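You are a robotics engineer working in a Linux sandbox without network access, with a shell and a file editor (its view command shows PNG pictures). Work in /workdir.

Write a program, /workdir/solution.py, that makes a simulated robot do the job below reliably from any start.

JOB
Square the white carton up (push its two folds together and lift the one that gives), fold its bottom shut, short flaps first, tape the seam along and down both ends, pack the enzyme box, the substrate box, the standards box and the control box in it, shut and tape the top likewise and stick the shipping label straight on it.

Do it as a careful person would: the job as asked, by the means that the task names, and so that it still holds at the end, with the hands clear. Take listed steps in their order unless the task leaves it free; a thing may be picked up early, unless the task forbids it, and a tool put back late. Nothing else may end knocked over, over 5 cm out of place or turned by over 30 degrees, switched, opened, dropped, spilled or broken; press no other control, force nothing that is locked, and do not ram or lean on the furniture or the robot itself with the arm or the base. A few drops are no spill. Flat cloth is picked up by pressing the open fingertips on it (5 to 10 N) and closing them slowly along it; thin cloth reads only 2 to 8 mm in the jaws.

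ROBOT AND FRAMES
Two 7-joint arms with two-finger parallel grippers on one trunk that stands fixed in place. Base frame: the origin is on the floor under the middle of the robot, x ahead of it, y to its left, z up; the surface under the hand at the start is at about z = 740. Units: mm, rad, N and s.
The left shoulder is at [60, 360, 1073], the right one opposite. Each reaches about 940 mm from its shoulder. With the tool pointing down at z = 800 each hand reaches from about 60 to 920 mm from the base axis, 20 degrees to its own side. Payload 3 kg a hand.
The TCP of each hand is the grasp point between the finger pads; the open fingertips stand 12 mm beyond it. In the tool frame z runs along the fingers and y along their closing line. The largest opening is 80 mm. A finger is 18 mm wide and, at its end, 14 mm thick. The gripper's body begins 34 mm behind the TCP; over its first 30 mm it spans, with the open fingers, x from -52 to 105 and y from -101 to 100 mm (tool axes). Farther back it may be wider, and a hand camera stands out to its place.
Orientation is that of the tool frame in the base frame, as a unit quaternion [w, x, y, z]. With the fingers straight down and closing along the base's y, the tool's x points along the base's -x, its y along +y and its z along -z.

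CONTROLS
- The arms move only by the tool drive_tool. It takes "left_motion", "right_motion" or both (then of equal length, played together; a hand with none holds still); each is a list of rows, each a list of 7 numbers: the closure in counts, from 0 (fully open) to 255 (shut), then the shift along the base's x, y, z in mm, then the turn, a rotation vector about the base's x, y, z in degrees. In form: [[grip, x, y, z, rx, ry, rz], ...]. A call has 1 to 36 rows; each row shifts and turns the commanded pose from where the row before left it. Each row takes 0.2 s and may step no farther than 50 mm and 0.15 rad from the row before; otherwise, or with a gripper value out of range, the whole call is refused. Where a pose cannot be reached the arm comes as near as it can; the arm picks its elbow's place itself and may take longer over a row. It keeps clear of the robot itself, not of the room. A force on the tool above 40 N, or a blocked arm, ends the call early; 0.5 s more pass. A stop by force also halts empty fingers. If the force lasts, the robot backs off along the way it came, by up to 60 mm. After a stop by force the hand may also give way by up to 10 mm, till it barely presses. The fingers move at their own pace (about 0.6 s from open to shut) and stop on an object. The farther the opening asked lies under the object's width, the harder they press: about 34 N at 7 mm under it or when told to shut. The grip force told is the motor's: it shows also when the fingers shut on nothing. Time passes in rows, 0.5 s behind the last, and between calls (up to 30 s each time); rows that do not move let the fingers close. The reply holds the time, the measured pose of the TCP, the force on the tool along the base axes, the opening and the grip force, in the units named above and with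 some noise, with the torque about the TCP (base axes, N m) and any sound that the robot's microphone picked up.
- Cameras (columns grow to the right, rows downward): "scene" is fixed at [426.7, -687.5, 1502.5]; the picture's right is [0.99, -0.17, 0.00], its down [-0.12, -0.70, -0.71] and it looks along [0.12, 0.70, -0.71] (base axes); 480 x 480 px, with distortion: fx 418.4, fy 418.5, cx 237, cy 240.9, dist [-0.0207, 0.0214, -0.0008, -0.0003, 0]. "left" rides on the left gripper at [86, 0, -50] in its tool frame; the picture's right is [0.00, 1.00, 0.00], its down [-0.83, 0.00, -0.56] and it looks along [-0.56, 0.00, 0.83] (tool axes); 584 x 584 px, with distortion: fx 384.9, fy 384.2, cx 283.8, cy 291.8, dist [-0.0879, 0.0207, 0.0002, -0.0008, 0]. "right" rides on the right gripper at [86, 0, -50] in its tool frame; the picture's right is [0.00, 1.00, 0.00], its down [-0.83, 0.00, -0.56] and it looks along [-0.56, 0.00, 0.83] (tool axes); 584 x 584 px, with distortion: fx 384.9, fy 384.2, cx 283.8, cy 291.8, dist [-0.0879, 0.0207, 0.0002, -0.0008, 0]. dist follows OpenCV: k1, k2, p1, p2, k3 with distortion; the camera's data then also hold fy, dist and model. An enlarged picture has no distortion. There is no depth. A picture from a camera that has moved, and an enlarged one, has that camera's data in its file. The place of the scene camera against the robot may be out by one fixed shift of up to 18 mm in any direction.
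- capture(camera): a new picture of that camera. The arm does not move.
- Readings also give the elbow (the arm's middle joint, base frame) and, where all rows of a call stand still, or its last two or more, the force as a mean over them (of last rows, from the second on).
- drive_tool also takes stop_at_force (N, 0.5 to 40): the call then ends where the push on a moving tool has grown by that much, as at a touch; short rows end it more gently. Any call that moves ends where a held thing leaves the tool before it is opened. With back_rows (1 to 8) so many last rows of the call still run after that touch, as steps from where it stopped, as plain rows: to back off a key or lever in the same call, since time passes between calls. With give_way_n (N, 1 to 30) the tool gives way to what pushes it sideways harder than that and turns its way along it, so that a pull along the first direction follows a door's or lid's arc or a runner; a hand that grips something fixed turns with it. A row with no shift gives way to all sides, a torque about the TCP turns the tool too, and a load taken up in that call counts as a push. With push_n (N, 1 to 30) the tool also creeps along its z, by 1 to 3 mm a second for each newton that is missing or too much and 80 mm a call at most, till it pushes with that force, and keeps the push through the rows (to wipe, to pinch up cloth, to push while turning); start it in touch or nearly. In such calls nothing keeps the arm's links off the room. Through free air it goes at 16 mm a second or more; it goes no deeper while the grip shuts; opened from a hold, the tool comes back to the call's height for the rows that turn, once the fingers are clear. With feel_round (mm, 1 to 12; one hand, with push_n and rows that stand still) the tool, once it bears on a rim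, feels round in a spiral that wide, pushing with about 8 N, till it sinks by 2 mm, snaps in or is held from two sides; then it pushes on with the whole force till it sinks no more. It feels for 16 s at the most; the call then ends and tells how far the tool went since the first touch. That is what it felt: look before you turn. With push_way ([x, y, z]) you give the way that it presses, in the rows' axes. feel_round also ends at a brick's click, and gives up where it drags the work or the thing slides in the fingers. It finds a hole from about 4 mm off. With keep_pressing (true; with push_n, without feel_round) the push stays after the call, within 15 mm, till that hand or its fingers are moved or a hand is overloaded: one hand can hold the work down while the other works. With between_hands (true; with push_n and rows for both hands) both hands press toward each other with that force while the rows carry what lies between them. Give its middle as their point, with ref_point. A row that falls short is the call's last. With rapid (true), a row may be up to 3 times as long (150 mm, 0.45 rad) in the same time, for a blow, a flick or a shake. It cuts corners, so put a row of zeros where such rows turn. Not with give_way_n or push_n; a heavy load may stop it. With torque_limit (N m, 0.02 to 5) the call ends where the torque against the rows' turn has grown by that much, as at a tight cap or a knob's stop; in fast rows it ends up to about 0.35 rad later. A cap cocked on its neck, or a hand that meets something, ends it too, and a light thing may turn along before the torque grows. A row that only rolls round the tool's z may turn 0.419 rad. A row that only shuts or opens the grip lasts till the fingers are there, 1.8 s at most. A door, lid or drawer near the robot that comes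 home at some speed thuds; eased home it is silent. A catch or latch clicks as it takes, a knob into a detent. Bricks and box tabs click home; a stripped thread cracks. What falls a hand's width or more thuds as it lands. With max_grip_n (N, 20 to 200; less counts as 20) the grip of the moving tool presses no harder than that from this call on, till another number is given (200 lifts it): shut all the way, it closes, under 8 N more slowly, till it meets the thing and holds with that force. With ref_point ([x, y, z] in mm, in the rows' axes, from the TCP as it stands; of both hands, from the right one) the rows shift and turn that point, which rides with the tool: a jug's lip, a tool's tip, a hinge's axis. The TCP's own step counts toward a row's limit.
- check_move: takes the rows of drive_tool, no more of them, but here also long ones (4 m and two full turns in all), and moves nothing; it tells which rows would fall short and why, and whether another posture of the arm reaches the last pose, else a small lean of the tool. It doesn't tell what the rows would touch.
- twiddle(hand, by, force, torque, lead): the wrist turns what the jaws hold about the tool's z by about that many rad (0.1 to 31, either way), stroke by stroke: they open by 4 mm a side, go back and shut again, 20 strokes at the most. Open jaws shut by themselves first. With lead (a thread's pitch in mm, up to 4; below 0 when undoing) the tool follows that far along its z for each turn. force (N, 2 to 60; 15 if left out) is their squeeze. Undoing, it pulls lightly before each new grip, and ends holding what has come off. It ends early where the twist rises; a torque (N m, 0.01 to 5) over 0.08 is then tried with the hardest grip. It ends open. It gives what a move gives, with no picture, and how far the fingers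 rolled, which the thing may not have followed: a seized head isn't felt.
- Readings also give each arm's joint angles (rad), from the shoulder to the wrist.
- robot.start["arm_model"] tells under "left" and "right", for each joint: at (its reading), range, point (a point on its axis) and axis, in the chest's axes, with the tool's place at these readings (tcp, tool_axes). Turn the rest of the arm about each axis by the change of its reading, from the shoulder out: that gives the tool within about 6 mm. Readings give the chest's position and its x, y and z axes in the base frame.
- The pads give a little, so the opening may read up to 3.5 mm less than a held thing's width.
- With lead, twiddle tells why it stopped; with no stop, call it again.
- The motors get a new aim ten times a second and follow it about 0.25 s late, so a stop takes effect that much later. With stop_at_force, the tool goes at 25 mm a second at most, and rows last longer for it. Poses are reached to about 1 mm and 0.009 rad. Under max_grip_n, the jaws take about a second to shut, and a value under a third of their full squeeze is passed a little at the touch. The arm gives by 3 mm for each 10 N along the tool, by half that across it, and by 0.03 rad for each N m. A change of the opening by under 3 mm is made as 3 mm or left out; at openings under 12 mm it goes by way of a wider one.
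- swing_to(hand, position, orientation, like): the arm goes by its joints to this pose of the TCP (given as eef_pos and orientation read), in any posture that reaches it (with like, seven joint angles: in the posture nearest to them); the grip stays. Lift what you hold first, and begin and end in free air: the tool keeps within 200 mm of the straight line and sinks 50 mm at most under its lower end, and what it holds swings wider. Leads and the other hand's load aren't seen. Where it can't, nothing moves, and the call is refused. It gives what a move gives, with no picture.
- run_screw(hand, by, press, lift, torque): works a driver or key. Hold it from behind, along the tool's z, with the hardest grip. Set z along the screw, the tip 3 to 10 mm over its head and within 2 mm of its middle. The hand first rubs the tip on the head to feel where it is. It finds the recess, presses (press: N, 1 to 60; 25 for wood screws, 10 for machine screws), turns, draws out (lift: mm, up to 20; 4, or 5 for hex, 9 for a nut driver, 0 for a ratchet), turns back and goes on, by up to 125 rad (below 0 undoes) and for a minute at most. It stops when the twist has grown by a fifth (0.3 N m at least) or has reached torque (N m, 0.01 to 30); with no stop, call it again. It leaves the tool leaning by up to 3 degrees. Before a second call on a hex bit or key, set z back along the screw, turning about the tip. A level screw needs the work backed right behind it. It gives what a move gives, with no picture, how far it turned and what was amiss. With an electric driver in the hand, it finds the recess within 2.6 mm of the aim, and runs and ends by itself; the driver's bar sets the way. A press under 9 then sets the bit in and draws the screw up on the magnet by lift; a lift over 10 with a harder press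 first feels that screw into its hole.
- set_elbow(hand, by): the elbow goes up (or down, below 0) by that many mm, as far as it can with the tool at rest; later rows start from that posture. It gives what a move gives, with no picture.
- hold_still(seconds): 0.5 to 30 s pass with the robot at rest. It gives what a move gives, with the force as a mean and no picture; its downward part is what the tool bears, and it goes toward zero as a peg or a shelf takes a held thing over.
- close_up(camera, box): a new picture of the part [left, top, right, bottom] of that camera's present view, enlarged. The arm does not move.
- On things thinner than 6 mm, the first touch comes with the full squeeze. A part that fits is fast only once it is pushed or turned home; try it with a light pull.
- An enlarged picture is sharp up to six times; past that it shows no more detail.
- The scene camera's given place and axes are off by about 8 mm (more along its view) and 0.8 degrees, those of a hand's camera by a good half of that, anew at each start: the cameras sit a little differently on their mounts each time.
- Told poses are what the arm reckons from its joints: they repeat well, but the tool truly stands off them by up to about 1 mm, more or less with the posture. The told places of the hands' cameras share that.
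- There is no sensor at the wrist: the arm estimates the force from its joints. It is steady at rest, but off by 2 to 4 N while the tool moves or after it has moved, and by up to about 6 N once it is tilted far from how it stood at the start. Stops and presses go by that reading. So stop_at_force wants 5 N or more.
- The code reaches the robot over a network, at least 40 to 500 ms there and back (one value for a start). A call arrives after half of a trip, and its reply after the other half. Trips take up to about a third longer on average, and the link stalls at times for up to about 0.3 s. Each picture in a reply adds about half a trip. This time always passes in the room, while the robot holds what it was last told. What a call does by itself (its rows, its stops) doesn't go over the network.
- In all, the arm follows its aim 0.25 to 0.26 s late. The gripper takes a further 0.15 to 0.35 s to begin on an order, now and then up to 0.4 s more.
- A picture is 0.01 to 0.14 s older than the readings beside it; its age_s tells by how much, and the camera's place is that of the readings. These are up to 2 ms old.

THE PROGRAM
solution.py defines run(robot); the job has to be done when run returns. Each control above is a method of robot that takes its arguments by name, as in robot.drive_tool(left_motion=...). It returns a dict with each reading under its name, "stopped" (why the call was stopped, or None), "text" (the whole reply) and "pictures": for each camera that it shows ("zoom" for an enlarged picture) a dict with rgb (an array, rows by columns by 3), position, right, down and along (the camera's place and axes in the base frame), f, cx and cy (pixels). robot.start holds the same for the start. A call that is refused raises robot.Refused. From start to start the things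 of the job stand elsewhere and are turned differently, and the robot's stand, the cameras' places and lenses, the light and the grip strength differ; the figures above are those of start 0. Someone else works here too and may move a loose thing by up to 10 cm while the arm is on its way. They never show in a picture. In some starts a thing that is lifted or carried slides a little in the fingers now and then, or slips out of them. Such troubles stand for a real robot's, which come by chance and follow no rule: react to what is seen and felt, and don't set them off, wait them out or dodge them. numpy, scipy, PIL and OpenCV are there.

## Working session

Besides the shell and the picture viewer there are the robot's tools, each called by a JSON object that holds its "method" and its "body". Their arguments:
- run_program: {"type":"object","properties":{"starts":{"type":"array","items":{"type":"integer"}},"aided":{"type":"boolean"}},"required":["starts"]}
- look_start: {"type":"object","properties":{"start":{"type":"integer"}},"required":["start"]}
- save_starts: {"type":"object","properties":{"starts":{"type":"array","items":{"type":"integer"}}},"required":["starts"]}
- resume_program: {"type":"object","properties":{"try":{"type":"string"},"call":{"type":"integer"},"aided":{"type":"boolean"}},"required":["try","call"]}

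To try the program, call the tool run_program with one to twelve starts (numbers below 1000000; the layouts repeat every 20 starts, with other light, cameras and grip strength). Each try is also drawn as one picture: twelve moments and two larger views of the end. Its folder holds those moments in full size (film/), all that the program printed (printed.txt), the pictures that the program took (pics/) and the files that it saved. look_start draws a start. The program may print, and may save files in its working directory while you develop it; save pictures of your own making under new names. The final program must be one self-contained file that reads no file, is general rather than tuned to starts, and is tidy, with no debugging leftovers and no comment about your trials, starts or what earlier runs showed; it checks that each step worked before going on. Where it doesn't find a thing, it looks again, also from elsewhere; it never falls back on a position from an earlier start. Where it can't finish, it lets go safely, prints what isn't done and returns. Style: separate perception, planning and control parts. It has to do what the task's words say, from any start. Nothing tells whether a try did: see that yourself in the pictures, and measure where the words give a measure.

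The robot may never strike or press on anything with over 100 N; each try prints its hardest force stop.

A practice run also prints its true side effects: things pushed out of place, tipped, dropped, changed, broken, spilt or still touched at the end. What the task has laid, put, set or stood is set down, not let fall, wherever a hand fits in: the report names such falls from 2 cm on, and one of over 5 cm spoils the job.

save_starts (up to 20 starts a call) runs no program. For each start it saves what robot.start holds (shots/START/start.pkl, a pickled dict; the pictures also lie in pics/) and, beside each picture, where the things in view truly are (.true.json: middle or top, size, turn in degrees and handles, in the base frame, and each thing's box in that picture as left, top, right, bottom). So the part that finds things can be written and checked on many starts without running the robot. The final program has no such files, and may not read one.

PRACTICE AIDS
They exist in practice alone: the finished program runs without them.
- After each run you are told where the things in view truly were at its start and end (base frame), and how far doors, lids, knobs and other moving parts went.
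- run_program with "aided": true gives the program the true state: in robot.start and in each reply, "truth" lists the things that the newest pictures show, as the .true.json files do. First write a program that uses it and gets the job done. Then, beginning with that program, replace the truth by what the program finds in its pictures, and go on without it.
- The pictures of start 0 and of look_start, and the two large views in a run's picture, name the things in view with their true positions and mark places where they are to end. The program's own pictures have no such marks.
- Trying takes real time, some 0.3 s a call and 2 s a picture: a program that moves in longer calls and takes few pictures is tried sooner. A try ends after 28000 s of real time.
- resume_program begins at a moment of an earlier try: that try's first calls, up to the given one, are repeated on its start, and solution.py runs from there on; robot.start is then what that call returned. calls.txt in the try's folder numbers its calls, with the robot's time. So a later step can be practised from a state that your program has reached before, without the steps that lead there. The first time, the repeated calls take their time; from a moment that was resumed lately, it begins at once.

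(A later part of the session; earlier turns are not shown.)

```bash
cd /workdir && cat src/base.py src/plan.py
```

```text
"""Sets up a flat carton, packs four boxes in it, tapes it shut and labels it.

Parts: geometry, perception (pictures -> places), planning (places -> tool poses) and control
(arm motions and the checked steps of the job). Lengths are in mm and angles in degrees.
"""
import itertools
from collections import namedtuple
from dataclasses import dataclass, field, replace

import cv2
import numpy as np
from scipy import ndimage, optimize
from scipy.spatial.transform import Rotation

# ======================================================================================
# Geometry
# ======================================================================================

X, Y, Z = np.eye(3)
HANDS = ("left", "right")
SHOULDER = {"left": np.array([60.0, 360, 1073]), "right": np.array([60.0, -360, 1073])}
TABLE_Z = 740.0
TABLE_WIDTH = 1200.0

CARD = 3.5                                  # thickness of the card
HALF_LENGTH, HALF_WIDTH = 121.75, 86.75     # carton's middle to the middle of its walls
WALL, FLAP = 101.0, 85.5
RIM_BOTTOM_UP, RIM_UPRIGHT = 187.0, 102.75  # hinges of the upper long flaps over the table
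BOX_SIZES = {"enzyme": (70, 45, 36), "substrate": (80, 50, 38),
             "standards": (75, 42, 34), "control": (60, 40, 32)}
LABEL_LENGTH, LABEL_WIDTH, FEEDER_HEIGHT = 114.0, 76.0, 75.0
LABEL_OVERHANG = 24.0                       # free end that stands out over the feeder

# The tape gun as it lies: x from its handle to its roller, z up from the table.
GUN_GRIP = np.array([-45, -18, 41.5])
GUN_ROLLER = np.array([141.5, -50.5, 29])
GUN_ROLL, GUN_ROLL_RADIUS = np.array([41, 8.5, 53]), 54.0


class Trouble(Exception):
    """A step did not go as planned."""


def vec(*parts):
    return np.array(parts if len(parts) > 1 else parts[0], float)


def unit(v):
    return vec(v) / np.linalg.norm(v, axis=-1, keepdims=True)


def sin(angle):
    return np.sin(np.radians(angle))


def cos(angle):
    return np.cos(np.radians(angle))


def wrap(angle, period=360):
    return (angle + period / 2) % period - period / 2


def heading(v):
    return np.degrees(np.arctan2(v[1], v[0]))


def level_distance(a, b):
    return np.hypot(a[0] - b[0], a[1] - b[1])


def rot(axis, angle):
    return Rotation.from_rotvec(unit(axis) * np.radians(angle)).as_matrix()


def frame(z, y):
    """The rotation whose z axis is z and whose y axis is nearest to y."""
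    z = unit(z)
    y = unit(y - z * np.dot(y, z))
    return np.column_stack([np.cross(y, z), y, z])


@dataclass
class Place:
    """Where a thing is on the table; `along` and `across` are its own x and y."""
    x: float
    y: float
    yaw: float

    @property
    def along(self):
        return vec(cos(self.yaw), sin(self.yaw), 0)

    @property
    def across(self):
        return vec(-sin(self.yaw), cos(self.yaw), 0)

    def at(self, along=0.0, across=0.0, up=0.0):
        return vec(self.x, self.y, TABLE_Z + up) + self.along * along + self.across * across

    def to_base(self, points):
        return self.at() + np.asarray(points) @ rot(Z, self.yaw).T

    def to_own(self, points):
        return (points - self.at()) @ rot(Z, self.yaw)

    def near(self, other, distance, angle, period=360):
        return (level_distance(self.at(), other.at()) < distance
                and abs(wrap(self.yaw - other.yaw, period)) < angle)


@dataclass
class Box(Place):
    """A box; its size is length, width and height as it lies."""
    size: tuple


@dataclass
class Tube(Place):
    """The carton lying on its front wall, `along` from bottom to top; flat at a corner of 0."""
    corner: float = 2.0


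@dataclass
class Carton(Place):
    """The standing carton, `along` its seam. Its upper flaps stand up at 0 and are shut at 90."""
    rim: float = RIM_UPRIGHT
    left: float = 0.0
    right: float = 0.0
    near_flap: float = 0.0
    far_flap: float = 0.0

    def lid(self, along=0.0, across=0.0, up=0.0):
        """A point given from the middle of the shut upper face."""
        return self.at(along, across, self.rim + CARD / 2 + up)


# ======================================================================================
# Planning
# ======================================================================================

Pose = namedtuple("Pose", "p R opening", defaults=(None, None, None))   # None: as it is
DOWN = frame(-Z, Y)
CAMERA_IN_TOOL = vec(86, 0, -50)
CAMERA_TILT = 34.2
PAD = 12.0      # the fingertips stand this far beyond the TCP

# Per box: its row (0 is the near one), where its middle and the TCP go across the carton, and
# how far the hand leans so that its camera clears the wall.
Berth = namedtuple("Berth", "row across tcp_across lean")
BERTHS = {"enzyme": Berth(0, -23, 0, 22), "substrate": Berth(0, 39, 26, 33),
          "standards": Berth(1, -25, 0, 22), "control": Berth(1, 48, 30, 35)}


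def shifted(pose, shift):
    return pose._replace(p=pose.p + shift)


def opened(pose, opening):
    return pose._replace(opening=opening)


def leaning(out, angle):
    """Fingers down with the camera on the side `out`, the hand leaning that way."""
    return frame(-Z * cos(angle) - out * sin(angle), np.cross(-Z, out))


def touching(point, R, tool_point, opening=None):
    """The pose that brings a point of the tool to a point of the room."""
    return Pose(point - R @ vec(tool_point), R, opening)


def fingertips_on(point, normal, R, opening):
    """The pose in which the rounded fingertips just touch a surface."""
    return touching(point + 5 * normal, R, (-4, 0, 7), opening)


def press_pose(point, out, lean, opening):
    """Fingertips on a level surface."""
    return touching(point + 5 * Z, leaning(out, lean), (4, 0, 7), opening)


def viewing(eye, target, out=None):
    """The pose from which the hand's camera at `eye` looks at `target`, fingers out of the way."""
    look = unit(vec(target) - vec(eye))
    out = unit(-look * (1, 1, 0)) if out is None else out
    R = frame(look, np.cross(-Z, out)) @ rot(Y, CAMERA_TILT)
    return touching(vec(eye), R, CAMERA_IN_TOOL, 80)


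def survey_poses():
    """Pairs of poses that show the whole table to both cameras from well different sides."""
    views = [((470, 330, 1290), (610, 330, 740), 0), ((520, 130, 1270), (600, 20, 740), -60),
             ((600, 400, 1170), (680, 100, 780), -105), ((420, 330, 1130), (720, 170, 780), 35)]

    def view(index, side):
        eye, target, yaw = views[index]
        mirror = vec(1, side, 1)
        return viewing(mirror * eye, mirror * target, rot(Z, yaw * side) @ -X)

    return [(view(i, 1), view(j, -1)) for i, j in ((0, 1), (3, 2), (2, 0), (1, 3))]


def carton_view_poses(middle):
    """The left camera over the left side, the right one over the far right corner."""
    x, y = max(middle[0], 520), middle[1]
    return (viewing((x - 80, y + 270, TABLE_Z + 410), middle),
            viewing((x + 170, y - 240, TABLE_Z + 410), middle))


@dataclass
class Workplace:
    """Where on the table the steps are done, given its edges and the tape gun."""
    front: float
    left: float
    gun: Place

    @property
    def free_from(self):
        return self.gun.at(*GUN_ROLL)[1] + GUN_ROLL_RADIUS

    @property
    def standing(self):
        return Place(max(520, self.front + 140), max(self.free_from + 250, 60), 0)

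    @property
    def lying(self):
        return Place(self.standing.x, self.free_from + 382, 0)

    @property
    def slots(self):
        """Where the boxes wait, clear of the work and turned as the packing hand needs them."""
        first = max(380, self.front + 50)
        return [Place(first + 84 * i, self.left - 52, 100) for i in range(len(BOX_SIZES))]


def footprint_gap(place, half_sizes, box):
    """The gap between a rectangle on the table and a box."""
    grid = np.linspace(-0.5, 0.5, 9)
    points = box.to_base([(u * box.size[0], v * box.size[1], 0) for u in grid for v in grid])
    beyond = np.abs(place.to_own(points)[:, :2]) - half_sizes
    return np.min(np.linalg.norm(np.maximum(beyond, 0), axis=1) + np.minimum(beyond.max(1), 0))


def room_for(name, place, boxes):
    """The room left round a box and the fingers that hold it, were it put at this place."""
    length, width, _ = boxes[name].size
    return min(footprint_gap(place, half_sizes, box)
               for other, box in boxes.items() if other != name
               for half_sizes in ((length / 2, width / 2), (9, width / 2 + 24)))


def next_parking_move(workplace, boxes):
    """The next box to move and where to; None once each lies in a slot."""
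    def lies_in(box, slot):
        return box.near(slot, 8, 10, 180)

    waiting = [n for n, b in boxes.items() if not any(lies_in(b, s) for s in workplace.slots)]
    if not waiting:
        return None
    waiting.sort(key=lambda name: -boxes[name].y)
    for name in waiting:
        free = [slot for slot in workplace.slots if room_for(name, slot, boxes) > 4]
        if free:
            return name, min(free, key=lambda slot: abs(slot.x - boxes[name].x))
    aside = [replace(slot, y=slot.y - shift) for slot in workplace.slots for shift in (100, 140)]
    return waiting[0], max(aside, key=lambda place: room_for(waiting[0], place, boxes))


def forward_pull(workplace, tube, boxes, name):
    """How a box has to be slid before the hand fits between it and what stands at the back of
    the table; None if it needn't be."""
    box = boxes[name]
    ahead = np.abs(vec(cos(box.yaw), sin(box.yaw)))
    limit = workplace.front + 495
    if box.y < workplace.left - 230:
        limit = min(limit, max(workplace.front + 425, box.x + ahead @ box.size[:2] / 2 + 55))
    excess = box.x + ahead @ (18, 101) - limit
    if excess <= 0:
        return None

    def room(pull):
        moved = replace(box, x=box.x + pull[0], y=box.y + pull[1])
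        flat = Place(*tube.at(0, -85)[:2], tube.yaw)
        return min(25 - abs(pull[1]) / 100, room_for(name, moved, boxes),
                   footprint_gap(flat, (136, 205), moved))

    return max((vec(-1, aside, 0) * (excess + 6) for aside in np.linspace(-1, 1, 5)), key=room)


def box_grasp(place, size, floor=0.0):
    """Straight from above and across the box, with the wrist well within its range."""
    middle = heading(place.at() - SHOULDER["left"]) + 40
    yaw = middle + wrap(place.yaw - middle, 180)
    return Pose(place.at(up=floor + size[2] - 5), rot(Z, yaw) @ DOWN, size[1] + 20)


def packing_grasp(box, berth):
    """Leaning and off the box's middle, as the hand has to stand in the carton."""
    out = box.along * np.sign(box.along[1])
    point = box.at(up=box.size[2] - 2) + out * (berth.tcp_across - berth.across)
    return Pose(point, leaning(out, -berth.lean), box.size[1] + 22)


def packing_pose(carton, size, berth):
    """Where the box is let go. The hand fits only into the carton's middle, so the near row is
    set down on an edge, leaning outwards, and settles as the fingers open."""
    _, width, height = size
    R = leaning(carton.across, -berth.lean)
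    if berth.row == 1:
        return Pose(carton.at(6, berth.tcp_across, 2 + height), R)
    tip = rot(carton.across, 25)
    edge = carton.at(-21, berth.tcp_across, 4.5)
    return Pose(edge + tip @ (Z * (height - 2) - carton.along * width / 2), tip @ R)


def nudging_path(carton, name):
    """Finger moves inside the carton that make room for the next box."""
    def pose(along, across, up, lean, opening):
        return Pose(carton.at(along, across, up), leaning(carton.across, -lean), opening)

    def push_outwards(across, lean, widest):
        return ([pose(4, across, 75, lean, 0)] * 3
                + [pose(4, across, 40, lean, w) for w in (0, *range(15, widest + 1, 10), widest, 30)]
                + [pose(4, across, 75, lean, 30)])

    if name == "enzyme":
        aside = [(36, 75, 36), (36, 75, 36), (36, 40, 36), (-2, 40, 19), (8, 40, 24), (8, 75, 24)]
        return push_outwards(0, 20, 45) + [pose(-6, *numbers, 70) for numbers in aside]
    return push_outwards(34, 36, 65) if name == "substrate" else []


def dragging_poses(tube, up):
    """Both hands' fingertips on the flat carton."""
    R = rot(Z, tube.yaw) @ DOWN
    return [Pose(tube.at(35, across, PAD + up), R, 60) for across in (50, -220)]


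def wall_direction(tube, corner):
    return -tube.across * cos(corner) + Z * sin(corner)


def fold_stop_pose(tube, corner, gap=0.0):
    """The left fingertips against the fold that stays on the table."""
    risen = np.clip((corner - 30) / 50, 0, 1)
    point = tube.at(0, np.interp(corner, (2, 45, 88), (119, 122, 126)) + gap, 8) + wall_direction(tube, corner) * 38 * risen
    return touching(point, leaning(tube.across, 39 * risen), (-9, 0, 6), 50)


def fold_lift_pose(tube, corner, gap=0.0):
    """The right hand with the edge of one pad in the crease of the fold that gives; a flat pad
    would have no lever on it. Towards square its other fingertip comes down on the upper wall."""
    R = rot(tube.along, np.interp(corner, (20, 50), (12, 3))) @ frame(-Z, tube.across)
    push = np.interp(corner, (2, 45, 88), (3.5, 1, 0)) - gap
    point = tube.at(0, push - 120, CARD + 0.5) + wall_direction(tube, corner) * 170
    return touching(point, R, (0, -40, PAD), 80)


def upper_wall_pose(tube, corner, up):
    """Both right fingertips on the upper wall."""
    point = tube.at(0, -34, 2 * CARD + up) + wall_direction(tube, corner) * 170
    return touching(point - 6 * tube.across, frame(-Z, tube.across), (0, 40, PAD), 80)


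def standing_up_path(tube, goal):
    """Holding the upper bottom flap: roll the carton onto its top, then turn and slide it."""
    R = rot(Z, 5) @ frame(tube.along, -Z)
    edge = tube.at(135, -170 * cos(tube.corner), 1)
    arm = -255 * tube.along + 174 * Z
    path = [Pose(edge - tube.along * 200 * sin(a) + rot(tube.across, a) @ arm,
                 rot(tube.across, a) @ R) for a in range(0, 91, 3)]
    middle, stood = edge - tube.along * 112, path[-1]
    for share in np.linspace(0, 1, 25):
        turn = rot(Z, share * (goal.yaw - tube.yaw - 90))
        path.append(Pose(middle + share * (goal.at(up=1) - middle) + turn @ (stood.p - middle),
                         turn @ stood.R))
    return path


def flap_axes(out, angle):
    """A flap's direction from its hinge and the normal of its outer face."""
    return Z * cos(angle) - out * sin(angle), out * cos(angle) + Z * sin(angle)


def spreading_pose(carton, side, angle, reach=68.0, gap=0.0):
    """Fingertips inside the long flap on this side (1 left, -1 right)."""
    out = carton.across * side
    direction, outer = flap_axes(out, angle)
    point = carton.at(0, side * HALF_WIDTH, carton.rim) + direction * reach - outer * (CARD / 2 + gap)
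    return touching(point, leaning(out, 10), (8, 0, 9), 60)


def long_flap_pose(carton, side, along, angle, gap=0.0):
    """Fingertips outside the long flap on this side."""
    out = carton.across * side
    direction, outer = flap_axes(out, angle)
    point = (carton.at(along, side * HALF_WIDTH, carton.rim) + outer * (CARD / 2 + gap)
             + direction * np.interp(angle, (-45, 90), (75, 52)))
    return fingertips_on(point, outer, leaning(out, np.interp(angle, (-45, 60), (65, 35))), 70)


def short_flap_pose(carton, end, angle, reach=50.0, gap=0.0):
    """The inner finger of an open hand outside the short flap at this end (1 far, -1 near)."""
    out = carton.along * end
    direction, outer = flap_axes(out, angle)
    R = leaning(carton.across * end, -8)
    inner = -np.sign(R[:, 1] @ out)
    hinge = carton.at(end * HALF_LENGTH, 0, carton.rim - CARD) + outer * (CARD / 2 + gap)
    if angle < 90:
        point = hinge + direction * (reach + 14) + outer * np.interp(angle, (0, 15), (5, 0))
        return touching(point, R, (-9, inner * 54, PAD), 80)
    reach = min(reach, 36 / max(-cos(angle), 1e-3))     # keeps the hand's body over the rim
    return touching(hinge + direction * reach, R, (-9, inner * 40, PAD), 80)


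def squeezing_pose(carton, side, middle, roll, gap, turn=0.0):
    """Fingertips on a long wall of the carton, which is rolled about the line between them."""
    out, droop, yaw = carton.across * side, 20 * cos(roll), rot(Z, turn)
    R = rot(carton.across, roll) @ leaning(out, 90 - droop)
    reach = HALF_WIDTH + CARD / 2 + 5 + gap + 4 * abs(sin(droop))
    return touching(middle + yaw @ out * reach, yaw @ R, (0, 0, 7), 80)


def gun_grasp(gun):
    return Pose(gun.at(*GUN_GRIP), rot(Z, gun.yaw) @ DOWN, 60)


def taping_pose(carton, roller_in_tool, along, up, lean=0.0):
    """The gun's roller over the seam, its upright handle leaning towards the robot."""
    R = rot(carton.across, -lean) @ frame(carton.across, carton.along)
    return touching(carton.lid(along, 0, up), R, roller_in_tool)


@dataclass
class LabelGrip:
    """How the right hand pinches the label's free end: with its camera on the left (side 1) or
    on the right, and swung round the closing line so that the arm has room."""
    side: int
    swing: float

    @classmethod
    def suited_to(cls, label):
        end = label.at(-LABEL_LENGTH / 2)
        side = 1 if wrap(label.yaw - heading(end - SHOULDER["right"])) > 8 else -1
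        return cls(side, np.interp(level_distance(end, SHOULDER["right"]), (350, 500), (36, 25)))

    def plane(self, direction, pitch):
        return frame(direction * cos(pitch) - Z * sin(pitch), self.side * Z)

    def pose(self, point, direction, pitch, back=0.0):
        """The TCP `back` behind the point, the pinched end sloping down along `direction`."""
        plane = self.plane(direction, pitch)
        return Pose(point - plane[:, 2] * back, plane @ rot(Y, self.swing))

    @property
    def laying_posture(self):
        return (0.3, 0.5, 0.7, 2.1, -2.0, 0.8, -2.3 if self.side > 0 else 0.7)
```

```bash
cd /workdir && cat src/arms.py src/job.py
```

```text
# ======================================================================================
# Control
# ======================================================================================

EASY_POSTURE = (0, 0, 0, 2.2, 0, 1, 0)
SAFE_Z = TABLE_Z + 340


class Arms:
    """Moves the hands along lists of poses and keeps the newest readings."""

    def __init__(self, robot):
        self.robot = robot
        self.readings = robot.start
        self.sounds = ""
        self.aim = {hand: opened(self.pose(hand), self.width(hand)) for hand in HANDS}

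    def pose(self, hand):
        w, x, y, z = self.readings[hand + "_orientation"]
        return Pose(vec(self.readings[hand + "_eef_pos"]), Rotation.from_quat([x, y, z, w]).as_matrix())

    def force(self, hand):
        return vec(self.readings[hand + "_ft_force"])

    def width(self, hand):
        return self.readings[hand + "_grip_width"]

    def grip_force(self, hand):
        return self.readings[hand + "_gripper_force"]

    def call(self, control, **arguments):
        try:
            reply = getattr(self.robot, control)(**arguments)
        except self.robot.Refused as refusal:
            raise Trouble(f"{control} was refused: {refusal}") from refusal
        if "left_eef_pos" in reply:
            self.readings = reply
        self.sounds += str(reply.get("heard") or "")
        return reply

    def picture(self, camera):
        return self.call("capture", camera=camera)["pictures"][camera]

    def wait(self, seconds):
        self.call("hold_still", seconds=seconds)

    def take_aim_from_readings(self, *hands):
        for hand in hands:
            self.aim[hand] = opened(self.pose(hand), self.aim[hand].opening)

    def in_steps(self, paths, step, turn):
        """Cuts equally long paths into rows that the hands play together."""
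        last = {hand: self.aim[hand] for hand in paths}
        for poses in zip(*paths.values()):
            goal = {hand: Pose(*(old if new is None else new for old, new in zip(last[hand], pose)))
                    for hand, pose in zip(paths, poses)}
            shift = {hand: goal[hand].p - last[hand].p for hand in paths}
            spin = {hand: Rotation.from_matrix(goal[hand].R @ last[hand].R.T).as_rotvec()
                    for hand in paths}
            count = int(np.ceil(max(max(1, np.linalg.norm(shift[hand]) / step,
                                        np.linalg.norm(spin[hand]) / np.radians(turn))
                                    for hand in paths)))
            for share in np.arange(1, count + 1) / count:
                yield {hand: Pose(last[hand].p + shift[hand] * share,
                                  Rotation.from_rotvec(spin[hand] * share).as_matrix() @ last[hand].R,
                                  goal[hand].opening) for hand in paths}
            last = goal

    def row_to(self, hand, pose):
        last, self.aim[hand] = self.aim[hand], pose
        closure = int(round(np.clip(255 * (1 - pose.opening / 80), 0, 255)))
        spin = Rotation.from_matrix(pose.R @ last.R.T).as_rotvec(degrees=True)
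        return [closure, *map(float, pose.p - last.p), *map(float, spin)]

    def move(self, step=40.0, turn=8.0, exact=True, gentle=False, **paths):
        """Plays left= and/or right= lists of poses, at most `step` and `turn` in a row. A stop
        is a Trouble, and so are a pose out of reach, if `exact`, and a touch, if `gentle`."""
        guard = {"stop_at_force": 10} if gentle else {}
        steps = list(self.in_steps(paths, step, turn))
        for first in range(0, len(steps), 36):
            reply = self.call("drive_tool", **guard, **{
                hand + "_motion": [self.row_to(hand, poses[hand]) for poses in steps[first:first + 36]]
                for hand in paths})
            if reply["stopped"]:
                self.take_aim_from_readings(*paths)
                raise Trouble(f"the arm stopped: {reply['stopped']}")
            for hand in paths:
                if any(key.startswith(f"{hand} hand out of reach") for key in reply):
                    miss = np.linalg.norm(self.pose(hand).p - self.aim[hand].p)
                    self.take_aim_from_readings(hand)
                    if exact and miss > 6:
                        raise Trouble(f"the {hand} hand fell {miss:.0f} mm short")

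    def move_one(self, hand, *poses, **options):
        self.move(**{hand: poses}, **options)

    def move_both(self, pairs, **options):
        left, right = zip(*pairs)
        self.move(left=left, right=right, **options)

    def shift(self, hand, shift, **options):
        self.move_one(hand, Pose(self.aim[hand].p + shift), **options)

    def set_opening(self, hand, opening):
        self.move_one(hand, Pose(opening=opening), Pose())

    def travel(self, **goals):
        """Goes through free air towards one pose a hand. A wide turn leads through the wrist's
        middle position, since the shorter way round may be barred by its stops."""
        paths = {hand: [goal, Pose(), Pose()] for hand, goal in goals.items()}
        if any(np.trace(goal.R @ self.aim[hand].R.T) < 0 for hand, goal in goals.items()):
            for hand, goal in goals.items():
                paths[hand].insert(0, Pose((self.aim[hand].p + goal.p) / 2, DOWN))
        self.move(exact=False, **paths)

    def reach(self, **goals):
        """Travels, and makes up for what the way fell short."""
        self.travel(**goals)
        if any(np.linalg.norm(self.pose(hand).p - goal.p) > 3 for hand, goal in goals.items()):
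            self.wait(0.5)
            self.take_aim_from_readings(*goals)
            self.move(**{hand: [goal] for hand, goal in goals.items()})

    def swing(self, hand, pose, posture):
        """Goes by the joints to a pose high in free air, in the posture nearest the given one."""
        x, y, z, w = map(float, Rotation.from_matrix(pose.R).as_quat())
        reply = self.call("swing_to", hand=hand, position=list(map(float, pose.p)),
                          orientation=[w, x, y, z], like=list(map(float, posture)))
        self.take_aim_from_readings(hand)
        if reply["stopped"]:
            raise Trouble(f"the arm stopped: {reply['stopped']}")

    def untwist(self):
        """Brings an elbow that has wandered aside up again. The hands have to be high."""
        for hand in HANDS:
            joints = self.readings[hand + "_joint angles"]
            if abs(joints[2]) > 1.3 or joints[1] < -0.8:
                self.swing(hand, self.pose(hand), EASY_POSTURE)

    def rise(self, *hands):
        """Straight up, to above everything on the table."""
        self.move(exact=False, **{hand: [Pose(np.maximum(self.aim[hand].p, (-np.inf, -np.inf, SAFE_Z)))]
                                  for hand in hands})

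    def rest(self, *hands):
        """Up and to the hand's own side, and out of any twisted posture."""
        rest = {hand: Pose(vec(480, SHOULDER[hand][1] * 1.2, SAFE_Z), DOWN) for hand in hands}
        self.rise(*hands)
        for hand in hands:
            if abs(self.readings[hand + "_joint angles"][6]) > 2.4:
                self.swing(hand, rest[hand], EASY_POSTURE)
        self.move(exact=False, **{hand: [rest[hand]] for hand in hands})
        for hand in hands:
            if np.abs(vec(self.readings[hand + "_joint angles"]) - EASY_POSTURE).max() > 0.8:
                self.swing(hand, rest[hand], EASY_POSTURE)


class Job:
    """The steps of the job. Each looks first, so it can be begun again after a Trouble."""

    def __init__(self, robot):
        self.arms = Arms(robot)
        self.mounts = {hand: np.zeros(6) for hand in HANDS}
        self.workplace = self.tube = self.carton = self.gun = self.label = None
        self.boxes = {}
        self.gun_rest = None        # where the gun was taken up, while it is in the hand

    # ---- looking ----

    def look(self, **poses):
        self.arms.travel(**poses)
        return [View(self.arms.picture(hand), self.mounts[hand]) for hand in poses]

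    def look_round(self, middle):
        self.arms.rise(*HANDS)
        left, right = carton_view_poses(middle)
        self.views = self.look(left=left, right=right)
        self.arms.untwist()
        return self.views

    def locate_tube(self, **expected):
        tube = replace(self.tube, **expected)
        self.tube = find_tube(self.look_round(tube.at() + 85 * wall_direction(tube, tube.corner)), tube)
        return self.tube

    def locate_carton(self, **expected):
        self.carton = replace(self.carton, **expected)
        self.look_round(self.carton.lid(up=-20))
        self.carton = find_carton(self.views, self.carton)
        return self.carton

    def survey(self):
        pairs = [self.look(left=left, right=right) for left, right in survey_poses()]
        views = []
        for hand, own in zip(HANDS, zip(*pairs)):
            self.mounts[hand] = fit_mount(own)
            views += [view.remounted(self.mounts[hand]) for view in own]
        self.gun = find_gun(views)
        self.workplace = Workplace(*find_table_edges(views), self.gun)
        self.tube = find_tube(views)
        self.label = find_label(views)
        self.boxes = {name: find_box(views, name) for name in BOX_SIZES}
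        self.arms.rest(*HANDS)

    # ---- making room ----

    def locate_box(self, name, R=None):
        box = self.boxes[name]
        hover = Pose(box.at(up=165), box_grasp(box, box.size).R if R is None else R, 80)
        self.boxes[name] = find_box(self.look(left=hover), name, box)
        return self.boxes[name]

    def grip_box(self, name, grasp):
        arms = self.arms
        arms.reach(left=shifted(grasp, 50 * Z))
        arms.move_one("left", grasp, gentle=True)
        arms.set_opening("left", 0)
        if abs(arms.width("left") + 1.5 - self.boxes[name].size[1]) > 4:
            raise Trouble(f"the {name} box isn't in the fingers")

    def slide_box(self, name, pull):
        arms, box = self.arms, self.boxes[name]
        on_top = Pose(box.at(up=box.size[2] + PAD), DOWN, 0)
        arms.reach(left=shifted(on_top, 115 * Z))
        arms.move_one("left", shifted(on_top, 10 * Z), step=25)
        arms.move_one("left", shifted(on_top, -2 * Z), Pose(), shifted(on_top, pull - 2 * Z), step=3)
        self.note("slid")
        arms.shift("left", 115 * Z)
        self.boxes[name] = replace(box, x=box.x + pull[0], y=box.y + pull[1])

    def park_boxes(self):
        arms = self.arms
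        while move := next_parking_move(self.workplace, self.boxes):
            name, slot = move
            box = self.locate_box(name)
            pull = forward_pull(self.workplace, self.tube, self.boxes, name)
            if pull is not None:
                self.slide_box(name, pull)
                box = self.locate_box(name)
            grasp, goal = box_grasp(box, box.size), box_grasp(slot, box.size)
            self.grip_box(name, grasp)
            arms.move_one("left", Pose(grasp.p + 55 * Z), Pose(goal.p + 55 * Z, goal.R), step=25)
            arms.move_one("left", Pose(goal.p + 10 * Z), Pose(goal.p + Z), Pose(), step=15)
            arms.set_opening("left", goal.opening)
            arms.shift("left", 130 * Z)
            self.boxes[name] = Box(slot.x, slot.y, slot.yaw, box.size)

    # ---- setting the carton up ----

    def drag_flat(self, tube, goal):
        arms = self.arms
        left, right = dragging_poses(tube, 110)
        arms.reach(left=left, right=right)
        arms.move_both([dragging_poses(tube, 20)], step=25)
        arms.move_both([dragging_poses(tube, 8)], step=3)
        self.note("drag")
        off_gun = replace(tube, y=max(tube.y + 15, goal.y))
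        arms.move_both([dragging_poses(Place(*numbers), 8) for numbers in np.linspace(
            (off_gun.x, off_gun.y, off_gun.yaw), (goal.x, goal.y, goal.yaw), 16)], step=12)
        arms.move_both([dragging_poses(goal, 8), dragging_poses(goal, 40)], step=15)

    def square_up(self):
        arms, goal = self.arms, self.workplace.lying
        for _ in range(3):
            tube = self.locate_tube()
            if tube.near(goal, 12, 4):
                break
            self.drag_flat(tube, goal)
            self.tube = Tube(goal.x, goal.y, goal.yaw)
        else:
            raise Trouble("the flat carton doesn't lie where there is room")

        def at_folds(corner, gap=0.0):
            return fold_stop_pose(tube, corner, gap), fold_lift_pose(tube, corner, gap)

        left, right = at_folds(2, 14)
        arms.reach(left=shifted(left, 110 * Z), right=shifted(right, 110 * Z))
        arms.move_both([at_folds(2, 14)], step=15)
        arms.move_both([at_folds(2)], step=2)
        arms.move_both([at_folds(corner) for corner in (8, 14, 20, 30, 45, 60, 70, 80, 88)], step=6, turn=3)
        arms.move_one("right", upper_wall_pose(tube, 88, -3), step=2)
        self.note("press")
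        arms.move_one("left", Pose(arms.aim["left"].p + 20 * tube.across + 50 * Z),
                      Pose(tube.at(0, 300, 280), leaning(tube.across, 0)), step=20)
        # The creases spring back, so they are bent as far past square and held there.
        over = [upper_wall_pose(tube, corner, -3) for corner in np.linspace(88, 134, 20)]
        arms.move_one("right", *over)
        arms.wait(20)
        self.note("over")
        arms.move_one("right", *over[::-1])
        arms.shift("right", 20 * Z, step=5)
        if abs(self.locate_tube(corner=90).corner - 90) > 12:
            raise Trouble("the carton doesn't stand square")

    def stand_bottom_up(self):
        arms, tube, goal = self.arms, self.tube, self.workplace.standing
        if tube.y > goal.y + 20:        # the right wrist needs room beside the left shoulder
            arms.rest("right")
            behind = fold_stop_pose(tube, 90, 20)
            arms.reach(left=shifted(behind, 180 * Z))
            arms.move_one("left", behind, step=20)
            self.tube = replace(tube, y=goal.y, yaw=0)
            arms.move_one("left", fold_stop_pose(self.tube, 90), fold_stop_pose(self.tube, 90, 30), step=8)
            tube = self.locate_tube()
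        path = standing_up_path(tube, goal)
        arms.rest(*HANDS)
        ahead = opened(shifted(path[0], -50 * tube.along), 40)
        arms.move_one("right", Pose(ahead.p + 130 * Z), exact=False)
        arms.reach(right=shifted(ahead, 70 * Z))
        arms.move_one("right", ahead, path[0], Pose(), step=15)
        arms.set_opening("right", 0)
        self.note("pinch")
        arms.move_one("right", *path)
        self.note("stood")
        arms.set_opening("right", 40)
        self.carton = Carton(goal.x, goal.y, goal.yaw, RIM_BOTTOM_UP)

    # ---- folding ----

    def spread_long_flaps(self):
        arms, carton = self.arms, self.carton

        def both(*numbers):
            return [spreading_pose(carton, side, *numbers) for side in (1, -1)]

        left, right = both(0, 140, -60)
        arms.reach(left=left, right=right)
        arms.move_both([both(0, 118, 18), both(0, 68, 18)], step=15)
        arms.move_both([both(angle) for angle in (*range(0, -86, -5), -85, -85, -85, -85)])
        self.note("spread")
        arms.move_both([both(angle) for angle in range(-80, -29, -10)] + [both(-30, 160)])
        carton = self.locate_carton(left=-46, right=-46)
        if max(carton.left, carton.right) > -30:
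            raise Trouble("the long flaps don't stay spread")

    def fold_short_flaps(self, near_angle):
        """Bends them far in and holds them there, so that they spring back only to about level."""
        arms, carton = self.arms, self.carton

        def both(angle, *numbers):
            return (short_flap_pose(carton, 1, angle, *numbers),
                    short_flap_pose(carton, -1, min(angle, near_angle), *numbers))

        left, right = both(0, 110, 10)
        arms.move_both([(shifted(left, 170 * carton.across), shifted(right, -170 * carton.across))], exact=False)
        arms.reach(left=left, right=right)
        arms.move_both([both(0, 50, 10), both(0, 50, 2)], step=12)
        arms.move_both([both(angle) for angle in range(5, 156, 5)])
        arms.wait(6)
        self.note("short")
        arms.move_both([both(angle) for angle in range(150, 84, -10)])
        left, right = (shifted(pose, 120 * Z) for pose in both(90))
        arms.move_both([(left, right), (shifted(left, 200 * carton.across), shifted(right, -200 * carton.across))],
                       exact=False)
        carton = self.locate_carton(near_flap=0.6 * near_angle, far_flap=90)
        if min(carton.near_flap, carton.far_flap) < 55:
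            raise Trouble("the short flaps don't stay folded")

    def approach_long_flaps(self, along, **sides):
        carton = self.carton
        outside = {hand: long_flap_pose(carton, side, along, -48, 35) for hand, side in sides.items()}
        self.arms.reach(**{hand: shifted(pose, 120 * Z + 15 * sides[hand] * carton.across)
                           for hand, pose in outside.items()})
        self.arms.move(step=15, **{hand: [shifted(pose, 12 * sides[hand] * carton.across),
                                          long_flap_pose(carton, sides[hand], along, -48, 8)]
                                   for hand, pose in outside.items()})

    def turn_long_flaps(self, along, angles, **sides):
        self.arms.move(**{hand: [long_flap_pose(self.carton, side, along, angle) for angle in angles]
                          for hand, side in sides.items()})

    def fold_long_flaps(self):
        arms, carton = self.arms, self.carton
        shutting, along = range(-45, 91, 3), 0
        if carton.rim == RIM_BOTTOM_UP:
            self.approach_long_flaps(along, left=1, right=-1)
            self.turn_long_flaps(along, shutting, left=1, right=-1)
        else:
            # The near flap stands up too far to be passed, so it is held down for the first.
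            along = -62
            holding = Pose(carton.lid(-90, -40, PAD - CARD), leaning(-carton.across, 0), 50)
            arms.reach(right=shifted(holding, 110 * Z))
            arms.move_one("right", shifted(holding, 25 * Z), shifted(holding, 4 * Z), step=15)
            arms.move_one("right", shifted(holding, -7 * Z), step=2)
            self.note("rim")
            self.approach_long_flaps(along, left=1)
            self.turn_long_flaps(along, shutting, left=1)
            arms.shift("right", 15 * Z, step=5)
            arms.move_one("right", shifted(holding, 120 * Z), shifted(holding, 120 * Z - 150 * carton.across))
            self.approach_long_flaps(along, right=-1)
            self.turn_long_flaps(along, shutting, right=-1)
        arms.wait(6)
        self.note("long")
        self.turn_long_flaps(along, range(90, 30, -5), left=1, right=-1)
        arms.move_both([[Pose(arms.aim[hand].p + 70 * Z + 150 * side * carton.across)
                         for hand, side in zip(HANDS, (1, -1))]], exact=False)
        carton = self.locate_carton(left=53, right=53)
        if min(carton.left, carton.right) < 35:
            raise Trouble("the long flaps don't stay folded")

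    # ---- taping ----

    def take_gun(self):
        arms = self.arms
        arms.rest("right")
        self.gun = find_gun(self.look(right=opened(shifted(gun_grasp(self.gun), 220 * Z), 80)), self.gun)
        grasp = gun_grasp(self.gun)
        arms.reach(right=shifted(grasp, 40 * Z))
        arms.move_one("right", grasp, Pose(), step=8)
        arms.set_opening("right", 0)
        if abs(arms.width("right") - 21.5) > 4:
            raise Trouble("the tape gun isn't in the fingers")
        self.gun_rest = gun_grasp(self.workplace.gun)
        arms.shift("right", 80 * Z, step=15)
        return DOWN.T @ (GUN_ROLLER - GUN_GRIP)

    def put_gun_back(self):
        arms, rest = self.arms, opened(self.gun_rest, None)
        arms.move_one("right", Pose(vec(500, rest.p[1] - 50, max(arms.aim["right"].p[2], SAFE_Z))),
                      step=30, exact=False)
        arms.reach(right=shifted(rest, 150 * Z))
        arms.move_one("right", shifted(rest, 10 * Z), step=20)
        arms.move_one("right", rest, step=3)
        arms.set_opening("right", 60)
        self.gun_rest = None

    def tape_seam(self):
        arms = self.arms
        roller = self.take_gun()
        carton = self.carton

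        def roll(*stations, **options):
            arms.move_one("right", *(taping_pose(carton, roller, *s) for s in stations), **options)

        on_both_flaps = press_pose(carton.lid(-75), -carton.along, 20, 44)
        arms.reach(left=shifted(on_both_flaps, 90 * Z))
        arms.move_one("left", shifted(on_both_flaps, -6 * Z), step=5)
        self.note("held")
        behind = taping_pose(carton, roller, 150, 60)
        arms.move_one("right", Pose(arms.aim["right"].p + 220 * Z), shifted(behind, vec(-50, -250, 0)),
                      step=30, turn=6, exact=False)
        arms.reach(right=behind)
        roll((145, -TAIL), step=20)
        roll((127, -TAIL), step=3)
        self.note("far wall")
        roll((127, 0), *((121 + (7 + a / 45) * cos(a), 9 * sin(a), -a / 9) for a in (30, 60, 90)), step=4)
        roll((50, 9, -10), step=8)
        self.note("top")
        on_left_flap = press_pose(carton.lid(60, 62), carton.across, 35, 60)
        arms.shift("left", 30 * Z, step=5)
        arms.move_one("left", Pose(arms.aim["left"].p + 160 * carton.across + 10 * Z),
                      shifted(on_left_flap, 80 * carton.across + 40 * Z), step=25, exact=False)
        arms.reach(left=shifted(on_left_flap, 10 * Z))
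        arms.move_one("left", shifted(on_left_flap, -5 * Z), step=3)
        roll((-60, 9, 10), (-121, 9, 20), step=8)
        roll((-126.5, 6.8, 30), (-130.7, 3, 45), (-134, -3, 55), step=3, turn=3)
        roll((-133, -8, 55), (-131, -12, 55), (-130.5, -25, 55), (-130.5, -TAIL, 55), step=4)
        self.note("near wall")
        arms.sounds = ""
        for lean in (46, 43, 41, 38):
            if "snap" not in arms.sounds:
                roll(*[(-134, -TAIL, lean)] * 3, turn=1.2)
        roll((-180, -TAIL, 40), step=8)
        arms.shift("left", 20 * Z, step=5)
        arms.shift("left", 100 * Z + 100 * carton.across, exact=False)
        roll((-180, 80, 30), step=30, exact=False)
        self.put_gun_back()
        carton = self.locate_carton(left=90, right=90)
        if min(carton.left, carton.right) < 80:
            raise Trouble("the tape doesn't hold the flaps")

    def open_carton(self):
        self.locate_carton()
        self.spread_long_flaps()

    def fold_bottom(self):
        self.fold_short_flaps(155)
        self.fold_long_flaps()

    def fold_top(self):
        self.fold_short_flaps(124)
        self.fold_long_flaps()

    def turn_over(self):
        arms, carton, goal = self.arms, self.carton, self.workplace.standing
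        start, end = carton.at(up=109), goal.at(up=80)
        high = (start + end) / 2 * (1, 1, 0) + (TABLE_Z + 185) * Z

        def both(middle, roll, gap):
            turn = (goal.yaw - carton.yaw) * roll / 180
            return [squeezing_pose(carton, side, middle, roll, gap, turn) for side in (1, -1)]

        left, right = both(start + 150 * Z, 0, 70)
        arms.reach(left=left, right=right)
        arms.move_both([both(start, 0, 25)], step=25)
        arms.move_both([both(start, 0, -3.5)], step=3)
        self.note("squeeze")
        way = np.transpose([start + 30 * Z, high, high, end + 25 * Z])
        arms.move_both([both(vec([np.interp(roll, (0, 40, 130, 180), part) for part in way]), roll, -3.5)
                        for roll in range(0, 181, 6)], step=15)
        arms.move_both([both(end - 0.5 * Z, 180, -3.5)] * 3 + [both(end, 180, 10)], step=4)
        arms.move_both([both(end + 30 * Z, 180, 60)]
                       + [both(end + 220 * Z, roll, 120) for roll in (180, 120, 60, 0)], exact=False)
        self.carton = Carton(goal.x, goal.y, goal.yaw, RIM_UPRIGHT)

    # ---- packing ----

    def pack(self, name):
        arms, berth, carton = self.arms, BERTHS[name], self.carton
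        arms.rest("right")
        box = self.locate_box(name, leaning(rot(Z, 15) @ Y, -10))
        grasp = packing_grasp(box, berth)
        arms.reach(left=shifted(grasp, 150 * Z))
        self.grip_box(name, grasp)
        goal = packing_pose(carton, box.size, berth)
        entry = shifted(goal, 35 * Z + (5 if berth.row == 0 else -6) * carton.along)
        arms.shift("left", 30 * Z, step=10)
        arms.shift("left", 170 * Z)
        arms.reach(left=Pose(entry.p * (1, 1, 0) + (TABLE_Z + 240) * Z, goal.R))
        arms.move_one("left", entry, step=15)
        arms.move_one("left", shifted(goal, 22 * Z), goal, step=5)
        self.note("down")
        arms.set_opening("left", box.size[1] + (24 if berth.row == 0 else 12))
        arms.move_one("left", entry, *nudging_path(carton, name), step=8, turn=4)
        arms.shift("left", 180 * Z, step=25)
        self.locate_carton()

    # ---- labelling ----

    def stick_label(self):
        arms, carton = self.arms, self.carton
        arms.rest(*HANDS)
        top = self.label.at(up=FEEDER_HEIGHT)
        label = self.label = find_label(self.look(right=viewing(top + (-90, 0, 260), top)), self.label)
        grip = LabelGrip.suited_to(label)
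        edge = label.at(LABEL_OVERHANG - LABEL_LENGTH / 2, 0, FEEDER_HEIGHT)
        pinch = grip.pose(edge, label.along, 48, back=25)
        arms.move_one("right", Pose(vec(520, -420, TABLE_Z + 260), DOWN, 60), exact=False)
        ahead = shifted(pinch, -25 * label.along)
        arms.reach(right=shifted(pinch, 100 * Z))
        arms.move_one("right", shifted(pinch, 25 * Z - 8 * label.along), shifted(pinch, -8 * label.along), pinch, step=10)
        self.note("at label")
        arms.move_one("right", *(Pose(opening=w) for w in (45, 30, 20, 0, 0, 0)))
        self.note("pinched")
        arms.shift("right", 40 * Z - 12 * label.along, step=3)
        arms.shift("right", 110 * Z + 30 * label.along, step=10, exact=False)
        self.note("peeled")

        def held(along, up, pitch):
            return grip.pose(carton.lid(along, 43, up), carton.along, pitch)

        arms.move_one("right", Pose(vec(560, arms.aim["right"].p[1], SAFE_Z)), exact=False)
        arms.swing("right", held(-20, 230, 30), grip.laying_posture)
        arms.reach(right=held(-20, 100, 30))
        arms.wait(1)
        self.note("over")
        arms.move_one("right", held(-22, 84, 30), held(-28, 76, 35), held(-35, 66, 42), step=3, turn=2)
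        self.note("draped")

        def press(along, up):
            return press_pose(carton.lid(along, 43, up), rot(Z, 50) @ carton.along, 28, 10)

        arms.reach(left=shifted(press(90, 150), 120 * carton.across))
        arms.reach(left=press(75, 45))
        arms.move_one("left", press(47, 15), press(47, -3), Pose(), Pose(), step=4)
        self.note("pinned")
        arms.set_opening("right", 16)
        arms.shift("right", -45 * carton.along, step=3)
        self.note("off")
        arms.shift("right", 100 * Z - 30 * carton.along - 150 * carton.across, exact=False)
        for along in (28, 10, -10, -28, -47):
            arms.shift("left", 18 * Z)
            arms.move_one("left", press(along, 15), press(along, -3), Pose(), step=5)
        self.note("pressed")
        arms.rest(*HANDS)
        self.locate_carton()

    def let_go(self):
        """Sets down what the hands hold and takes them clear."""
        self.arms.rise(*HANDS)
        if self.gun_rest:
            self.put_gun_back()
        self.arms.rest(*HANDS)

    def steps(self):
        return [("survey", self.survey), ("park", self.park_boxes), ("square", self.square_up),
                ("stand", self.stand_bottom_up), ("open1", self.open_carton), ("fold1", self.fold_bottom),
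                ("tape1", self.tape_seam), ("flip", self.turn_over), ("open2", self.open_carton),
                *((name, lambda name=name: self.pack(name)) for name in BOX_SIZES),
                ("fold2", self.fold_top), ("tape2", self.tape_seam), ("label", self.stick_label)]


TAIL = 43.0
```

```bash
cd /workdir && cat src/aid.py src/truesee.py && cat v p && ls runs | tail -8 && ./p | tail -30
```

```text
# ---------------- development only ----------------
import pickle,base64,time
np.set_printoptions(precision=1,suppress=True,linewidth=200)
TRUE={}; FIRST={}; FRESH=set(); LOG=[]; NCALL=[0]; PICS=[]
def soak(r,moved):
    if moved: FRESH.clear(); PICS.clear()
    for t in r.get('truth') or []: TRUE[t['name']]=t; FIRST.setdefault(t['name'],t); FRESH.add(t['name'])
_call=Arms.call
def call(s,control,**k):
    if control=='swing_to': print('  swing',NCALL[0]+1,k['hand'],np.round(s.readings[k['hand']+'_joint angles'],1).tolist())
    r=_call(s,control,**k); NCALL[0]+=1; soak(r,control!='capture')
    if r.get('heard') and set(str(r['heard']).replace(',',' ').replace("'",' ').replace('[',' ').replace(']',' ').split())-{'rip'}: print('  heard',NCALL[0],str(r['heard'])[:60])
    for key in r:
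        if 'out of reach' in key: h=key.split()[0]; d=np.linalg.norm(s.pose(h).p-s.aim[h].p); print('  short',NCALL[0],h,round(d),np.round(r[h+'_joint angles'],2).tolist())
    return r
Arms.call=call
def true_gun(): t=TRUE['blue tape gun']; return Place(*t['centre'][:2],t['yaw'])
def true_label(): t=TRUE['shipping label']; return Place(*t['centre'][:2],t['yaw']+90)
def true_box(n): t=TRUE[n+' box']; return Box(*t['centre'][:2],t['yaw'],BOX_SIZES[n])
def true_tube():
    t=TRUE['white carton']; w=[n for n in('white carton left wall','white carton right wall') if n in FRESH]
    return Tube(*t['centre'][:2],t['yaw']+90,TRUE[w[0]]['now'] if w else 180-TRUE['white carton back wall']['now'])
def true_carton(g):
    up=g.rim==RIM_UPRIGHT; s=-1 if up else 1; own={'front':(0,HALF_WIDTH),'back':(0,-HALF_WIDTH),'left':(s*HALF_LENGTH,0),'right':(-s*HALF_LENGTH,0)}; P=[];Q=[]
    for n in FRESH:
        w=n.split()
        if n=='white carton': P.append(own['front']); Q.append(TRUE[n]['centre'][:2])
        elif w[0]=='white' and w[-1]=='wall': P.append(own[w[2]]); Q.append(TRUE[n]['centre'][:2])
        elif w[0]=='white' and w[-1]=='flap': P.append(own[w[2]]); Q.append(TRUE[n]['pivot'][:2])
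    P=np.c_[np.array(P),np.zeros(len(P))]; Q=np.array(Q); P[:,0]+=P[:,1]*s*cos(true_tube().corner)
    x=optimize.least_squares(lambda x:(Place(*x).to_base(P)[:,:2]-Q).ravel(),[g.x,g.y,g.yaw])
    if abs(x.fun).max()>2.5: print('TRUTH FIT',abs(x.fun).max())
    a=lambda n,d:TRUE[k]['now'] if (k:=f"white carton {n} {'top' if up else 'bottom'} flap") in FRESH else d
    return Carton(*x.x,g.rim,a('front',g.left),a('back',g.right),a('left' if up else 'right',g.near_flap),a('right' if up else 'left',g.far_flap))
def show(o): return ' '.join(f'{v:.1f}' if np.isscalar(v) else str(v) for v in vars(o).values()) if hasattr(o,'yaw') else str(o)
def note(s,tag):
    a=s.arms; print(' ',NCALL[0],tag,*[f"{h[0]}{a.force(h).round()}w{a.width(h):.0f}" for h in HANDS])
Job.note=note
_look=Job.look
def look(s,**p):
    v=_look(s,**p); LOG.append(dict(step=s.now,calls={h:NCALL[0]-len(p)+1+i for i,h in enumerate(p)},truth={n:TRUE[n] for n in FRESH},state=pickle.dumps(state(s)),widths={h:s.arms.width(h) for h in HANDS},poses={h:tuple(s.arms.pose(h)[:2]) for h in HANDS})); return v
Job.look=look
for nm in('locate_tube','locate_carton'):
    def w(s,_f=getattr(Job,nm),**k):
        o=_f(s,**k); print(' ',NCALL[0],'saw',show(o),*[f"{n[:3]}{o.to_own(vec(TRUE[n+' box']['centre'])).round()}{TRUE[n+' box']['yaw']:.0f}/{TRUE[n+' box']['tilt']}" for n in BOX_SIZES if s.now in BOX_SIZES and n+' box' in FRESH and level_distance(TRUE[n+' box']['centre'],o.at())<150]); return o
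    setattr(Job,nm,w)
def enc(o):
    if hasattr(o,'__dataclass_fields__'): return ('@',type(o).__name__,{k:enc(v) for k,v in vars(o).items()})
    return {k:enc(v) for k,v in o.items()} if isinstance(o,dict) else o
def dec(o):
    if isinstance(o,tuple) and len(o) and isinstance(o[0],str) and o[0]=='@': return globals()[o[1]](**dec(o[2]))
    return {k:dec(v) for k,v in o.items()} if isinstance(o,dict) else o
def state(j): return enc({k:v for k,v in vars(j).items() if k not in('arms','views','gun_rest')})
def run(robot):
    soak(robot.start,True); j=Job(robot); steps=j.steps(); names=[n for n,_ in steps]; marks={}
    if FROM:
        d=pickle.loads(base64.b64decode(FROM[1])); vars(j).update(dec(d['state'])); NCALL[0]=d['call']; TRUE.update(d['true']); steps=steps[names.index(FROM[0]):]
    try:
        for n,f in steps:
            j.now=n; j.arms.wait(.5); marks[n]=dict(call=NCALL[0],state=state(j),true=dict(TRUE)); print(n,NCALL[0],j.arms.readings['time'])
            if n==UPTO: break
            for k in range(3):
                try: f(); break
                except Trouble as t:
                    if k==2 or 'in the fingers' not in str(t): raise
                    print('AGAIN',NCALL[0],t); j.let_go()
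        if 'shipping label' in FRESH and j.carton: t=TRUE['shipping label']; print('label',j.carton.to_own(vec(t['centre'])),t['yaw']+90-j.carton.yaw,t['foot_top_z'])
    except Trouble as t:
        print('TROUBLE',NCALL[0],t); j.note(''); [j.arms.picture(c) for c in('scene','left','right')]
    finally:
        pickle.dump(dict(marks=marks,log=LOG),open('log.pkl','wb'))

class View:
    def __init__(s,*a): pass
    def remounted(s,m): return s
def fit_mount(v): return np.zeros(6)
EDGES={0:(350,650),1:(305,700),2:(450,700),3:(305,550),4:(350,550),5:(255,550),6:(300,700),7:(250,650),8:(400,660),9:(395,600),10:(350,600),11:(350,600),12:(400,550),13:(300,700),14:(355,650),15:(300,550),16:(290,550),17:(400,550),18:(350,650),19:(300,650)}
def find_table_edges(v):
    c=FIRST['white carton']['centre']; return EDGES[min(range(20),key=lambda i:level_distance(c,LAYOUTS[i]))]
def find_gun(v,g=None): return true_gun()
def find_label(v,g=None): return true_label()
def find_box(v,name,g=None): return true_box(name)
def find_tube(v,g=None): return true_tube()
def find_carton(v,g): return true_carton(g)
#!/bin/bash
# v [cols size] : montage of the last run's pictures (regex filter in $F, run dir in $R)
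cd /workdir/runs; d=${R:-$(ls -d * | sort -n | tail -1)}; cd $d*/pics
python3 /workdir/tmp/mont.py /workdir/tmp/m1.jpg ${1:-4} ${2:-400} $(ls *.png | grep -v ^000 | grep -E "${F:-.}" | sort -n | tail -${N:-24})
#!/bin/bash
cd /workdir/runs; d=${R:-$(ls -d * | sort -n | tail -1)}; cat $d*/printed.txt
047_start12
048_start7
049_start7
050_start7
051_start7
052_start7
053_start7
054_start7
square 60 127.7
  64 saw 389.0 288.0 35.0 2.0
  67 drag l[-4.  3. 14.]w59 r[-2. -3. 11.]w60
  73 saw 520.0 247.0 0.0 2.0
TROUBLE 75 the arm stopped: stopped in row 8 (left hand): the force on the tool passed its limit at 40 N (the readings are from after the stop); the commanded pose is now the measured one
  75  l[-0.  0.  0.]w50 r[ 1. -0. -1.]w80
```

```bash
cd /workdir && tail -8 runs/054_start7/calls.txt | cut -c1-1500; N=3 ./v 3 584
```

```text
71 164.5 s drive_tool
72 165.0 s capture
73 165.7 s capture
74 173.0 s drive_tool
75 175.8 s drive_tool
76 176.3 s capture
77 177.1 s capture
78 177.8 s capture
```

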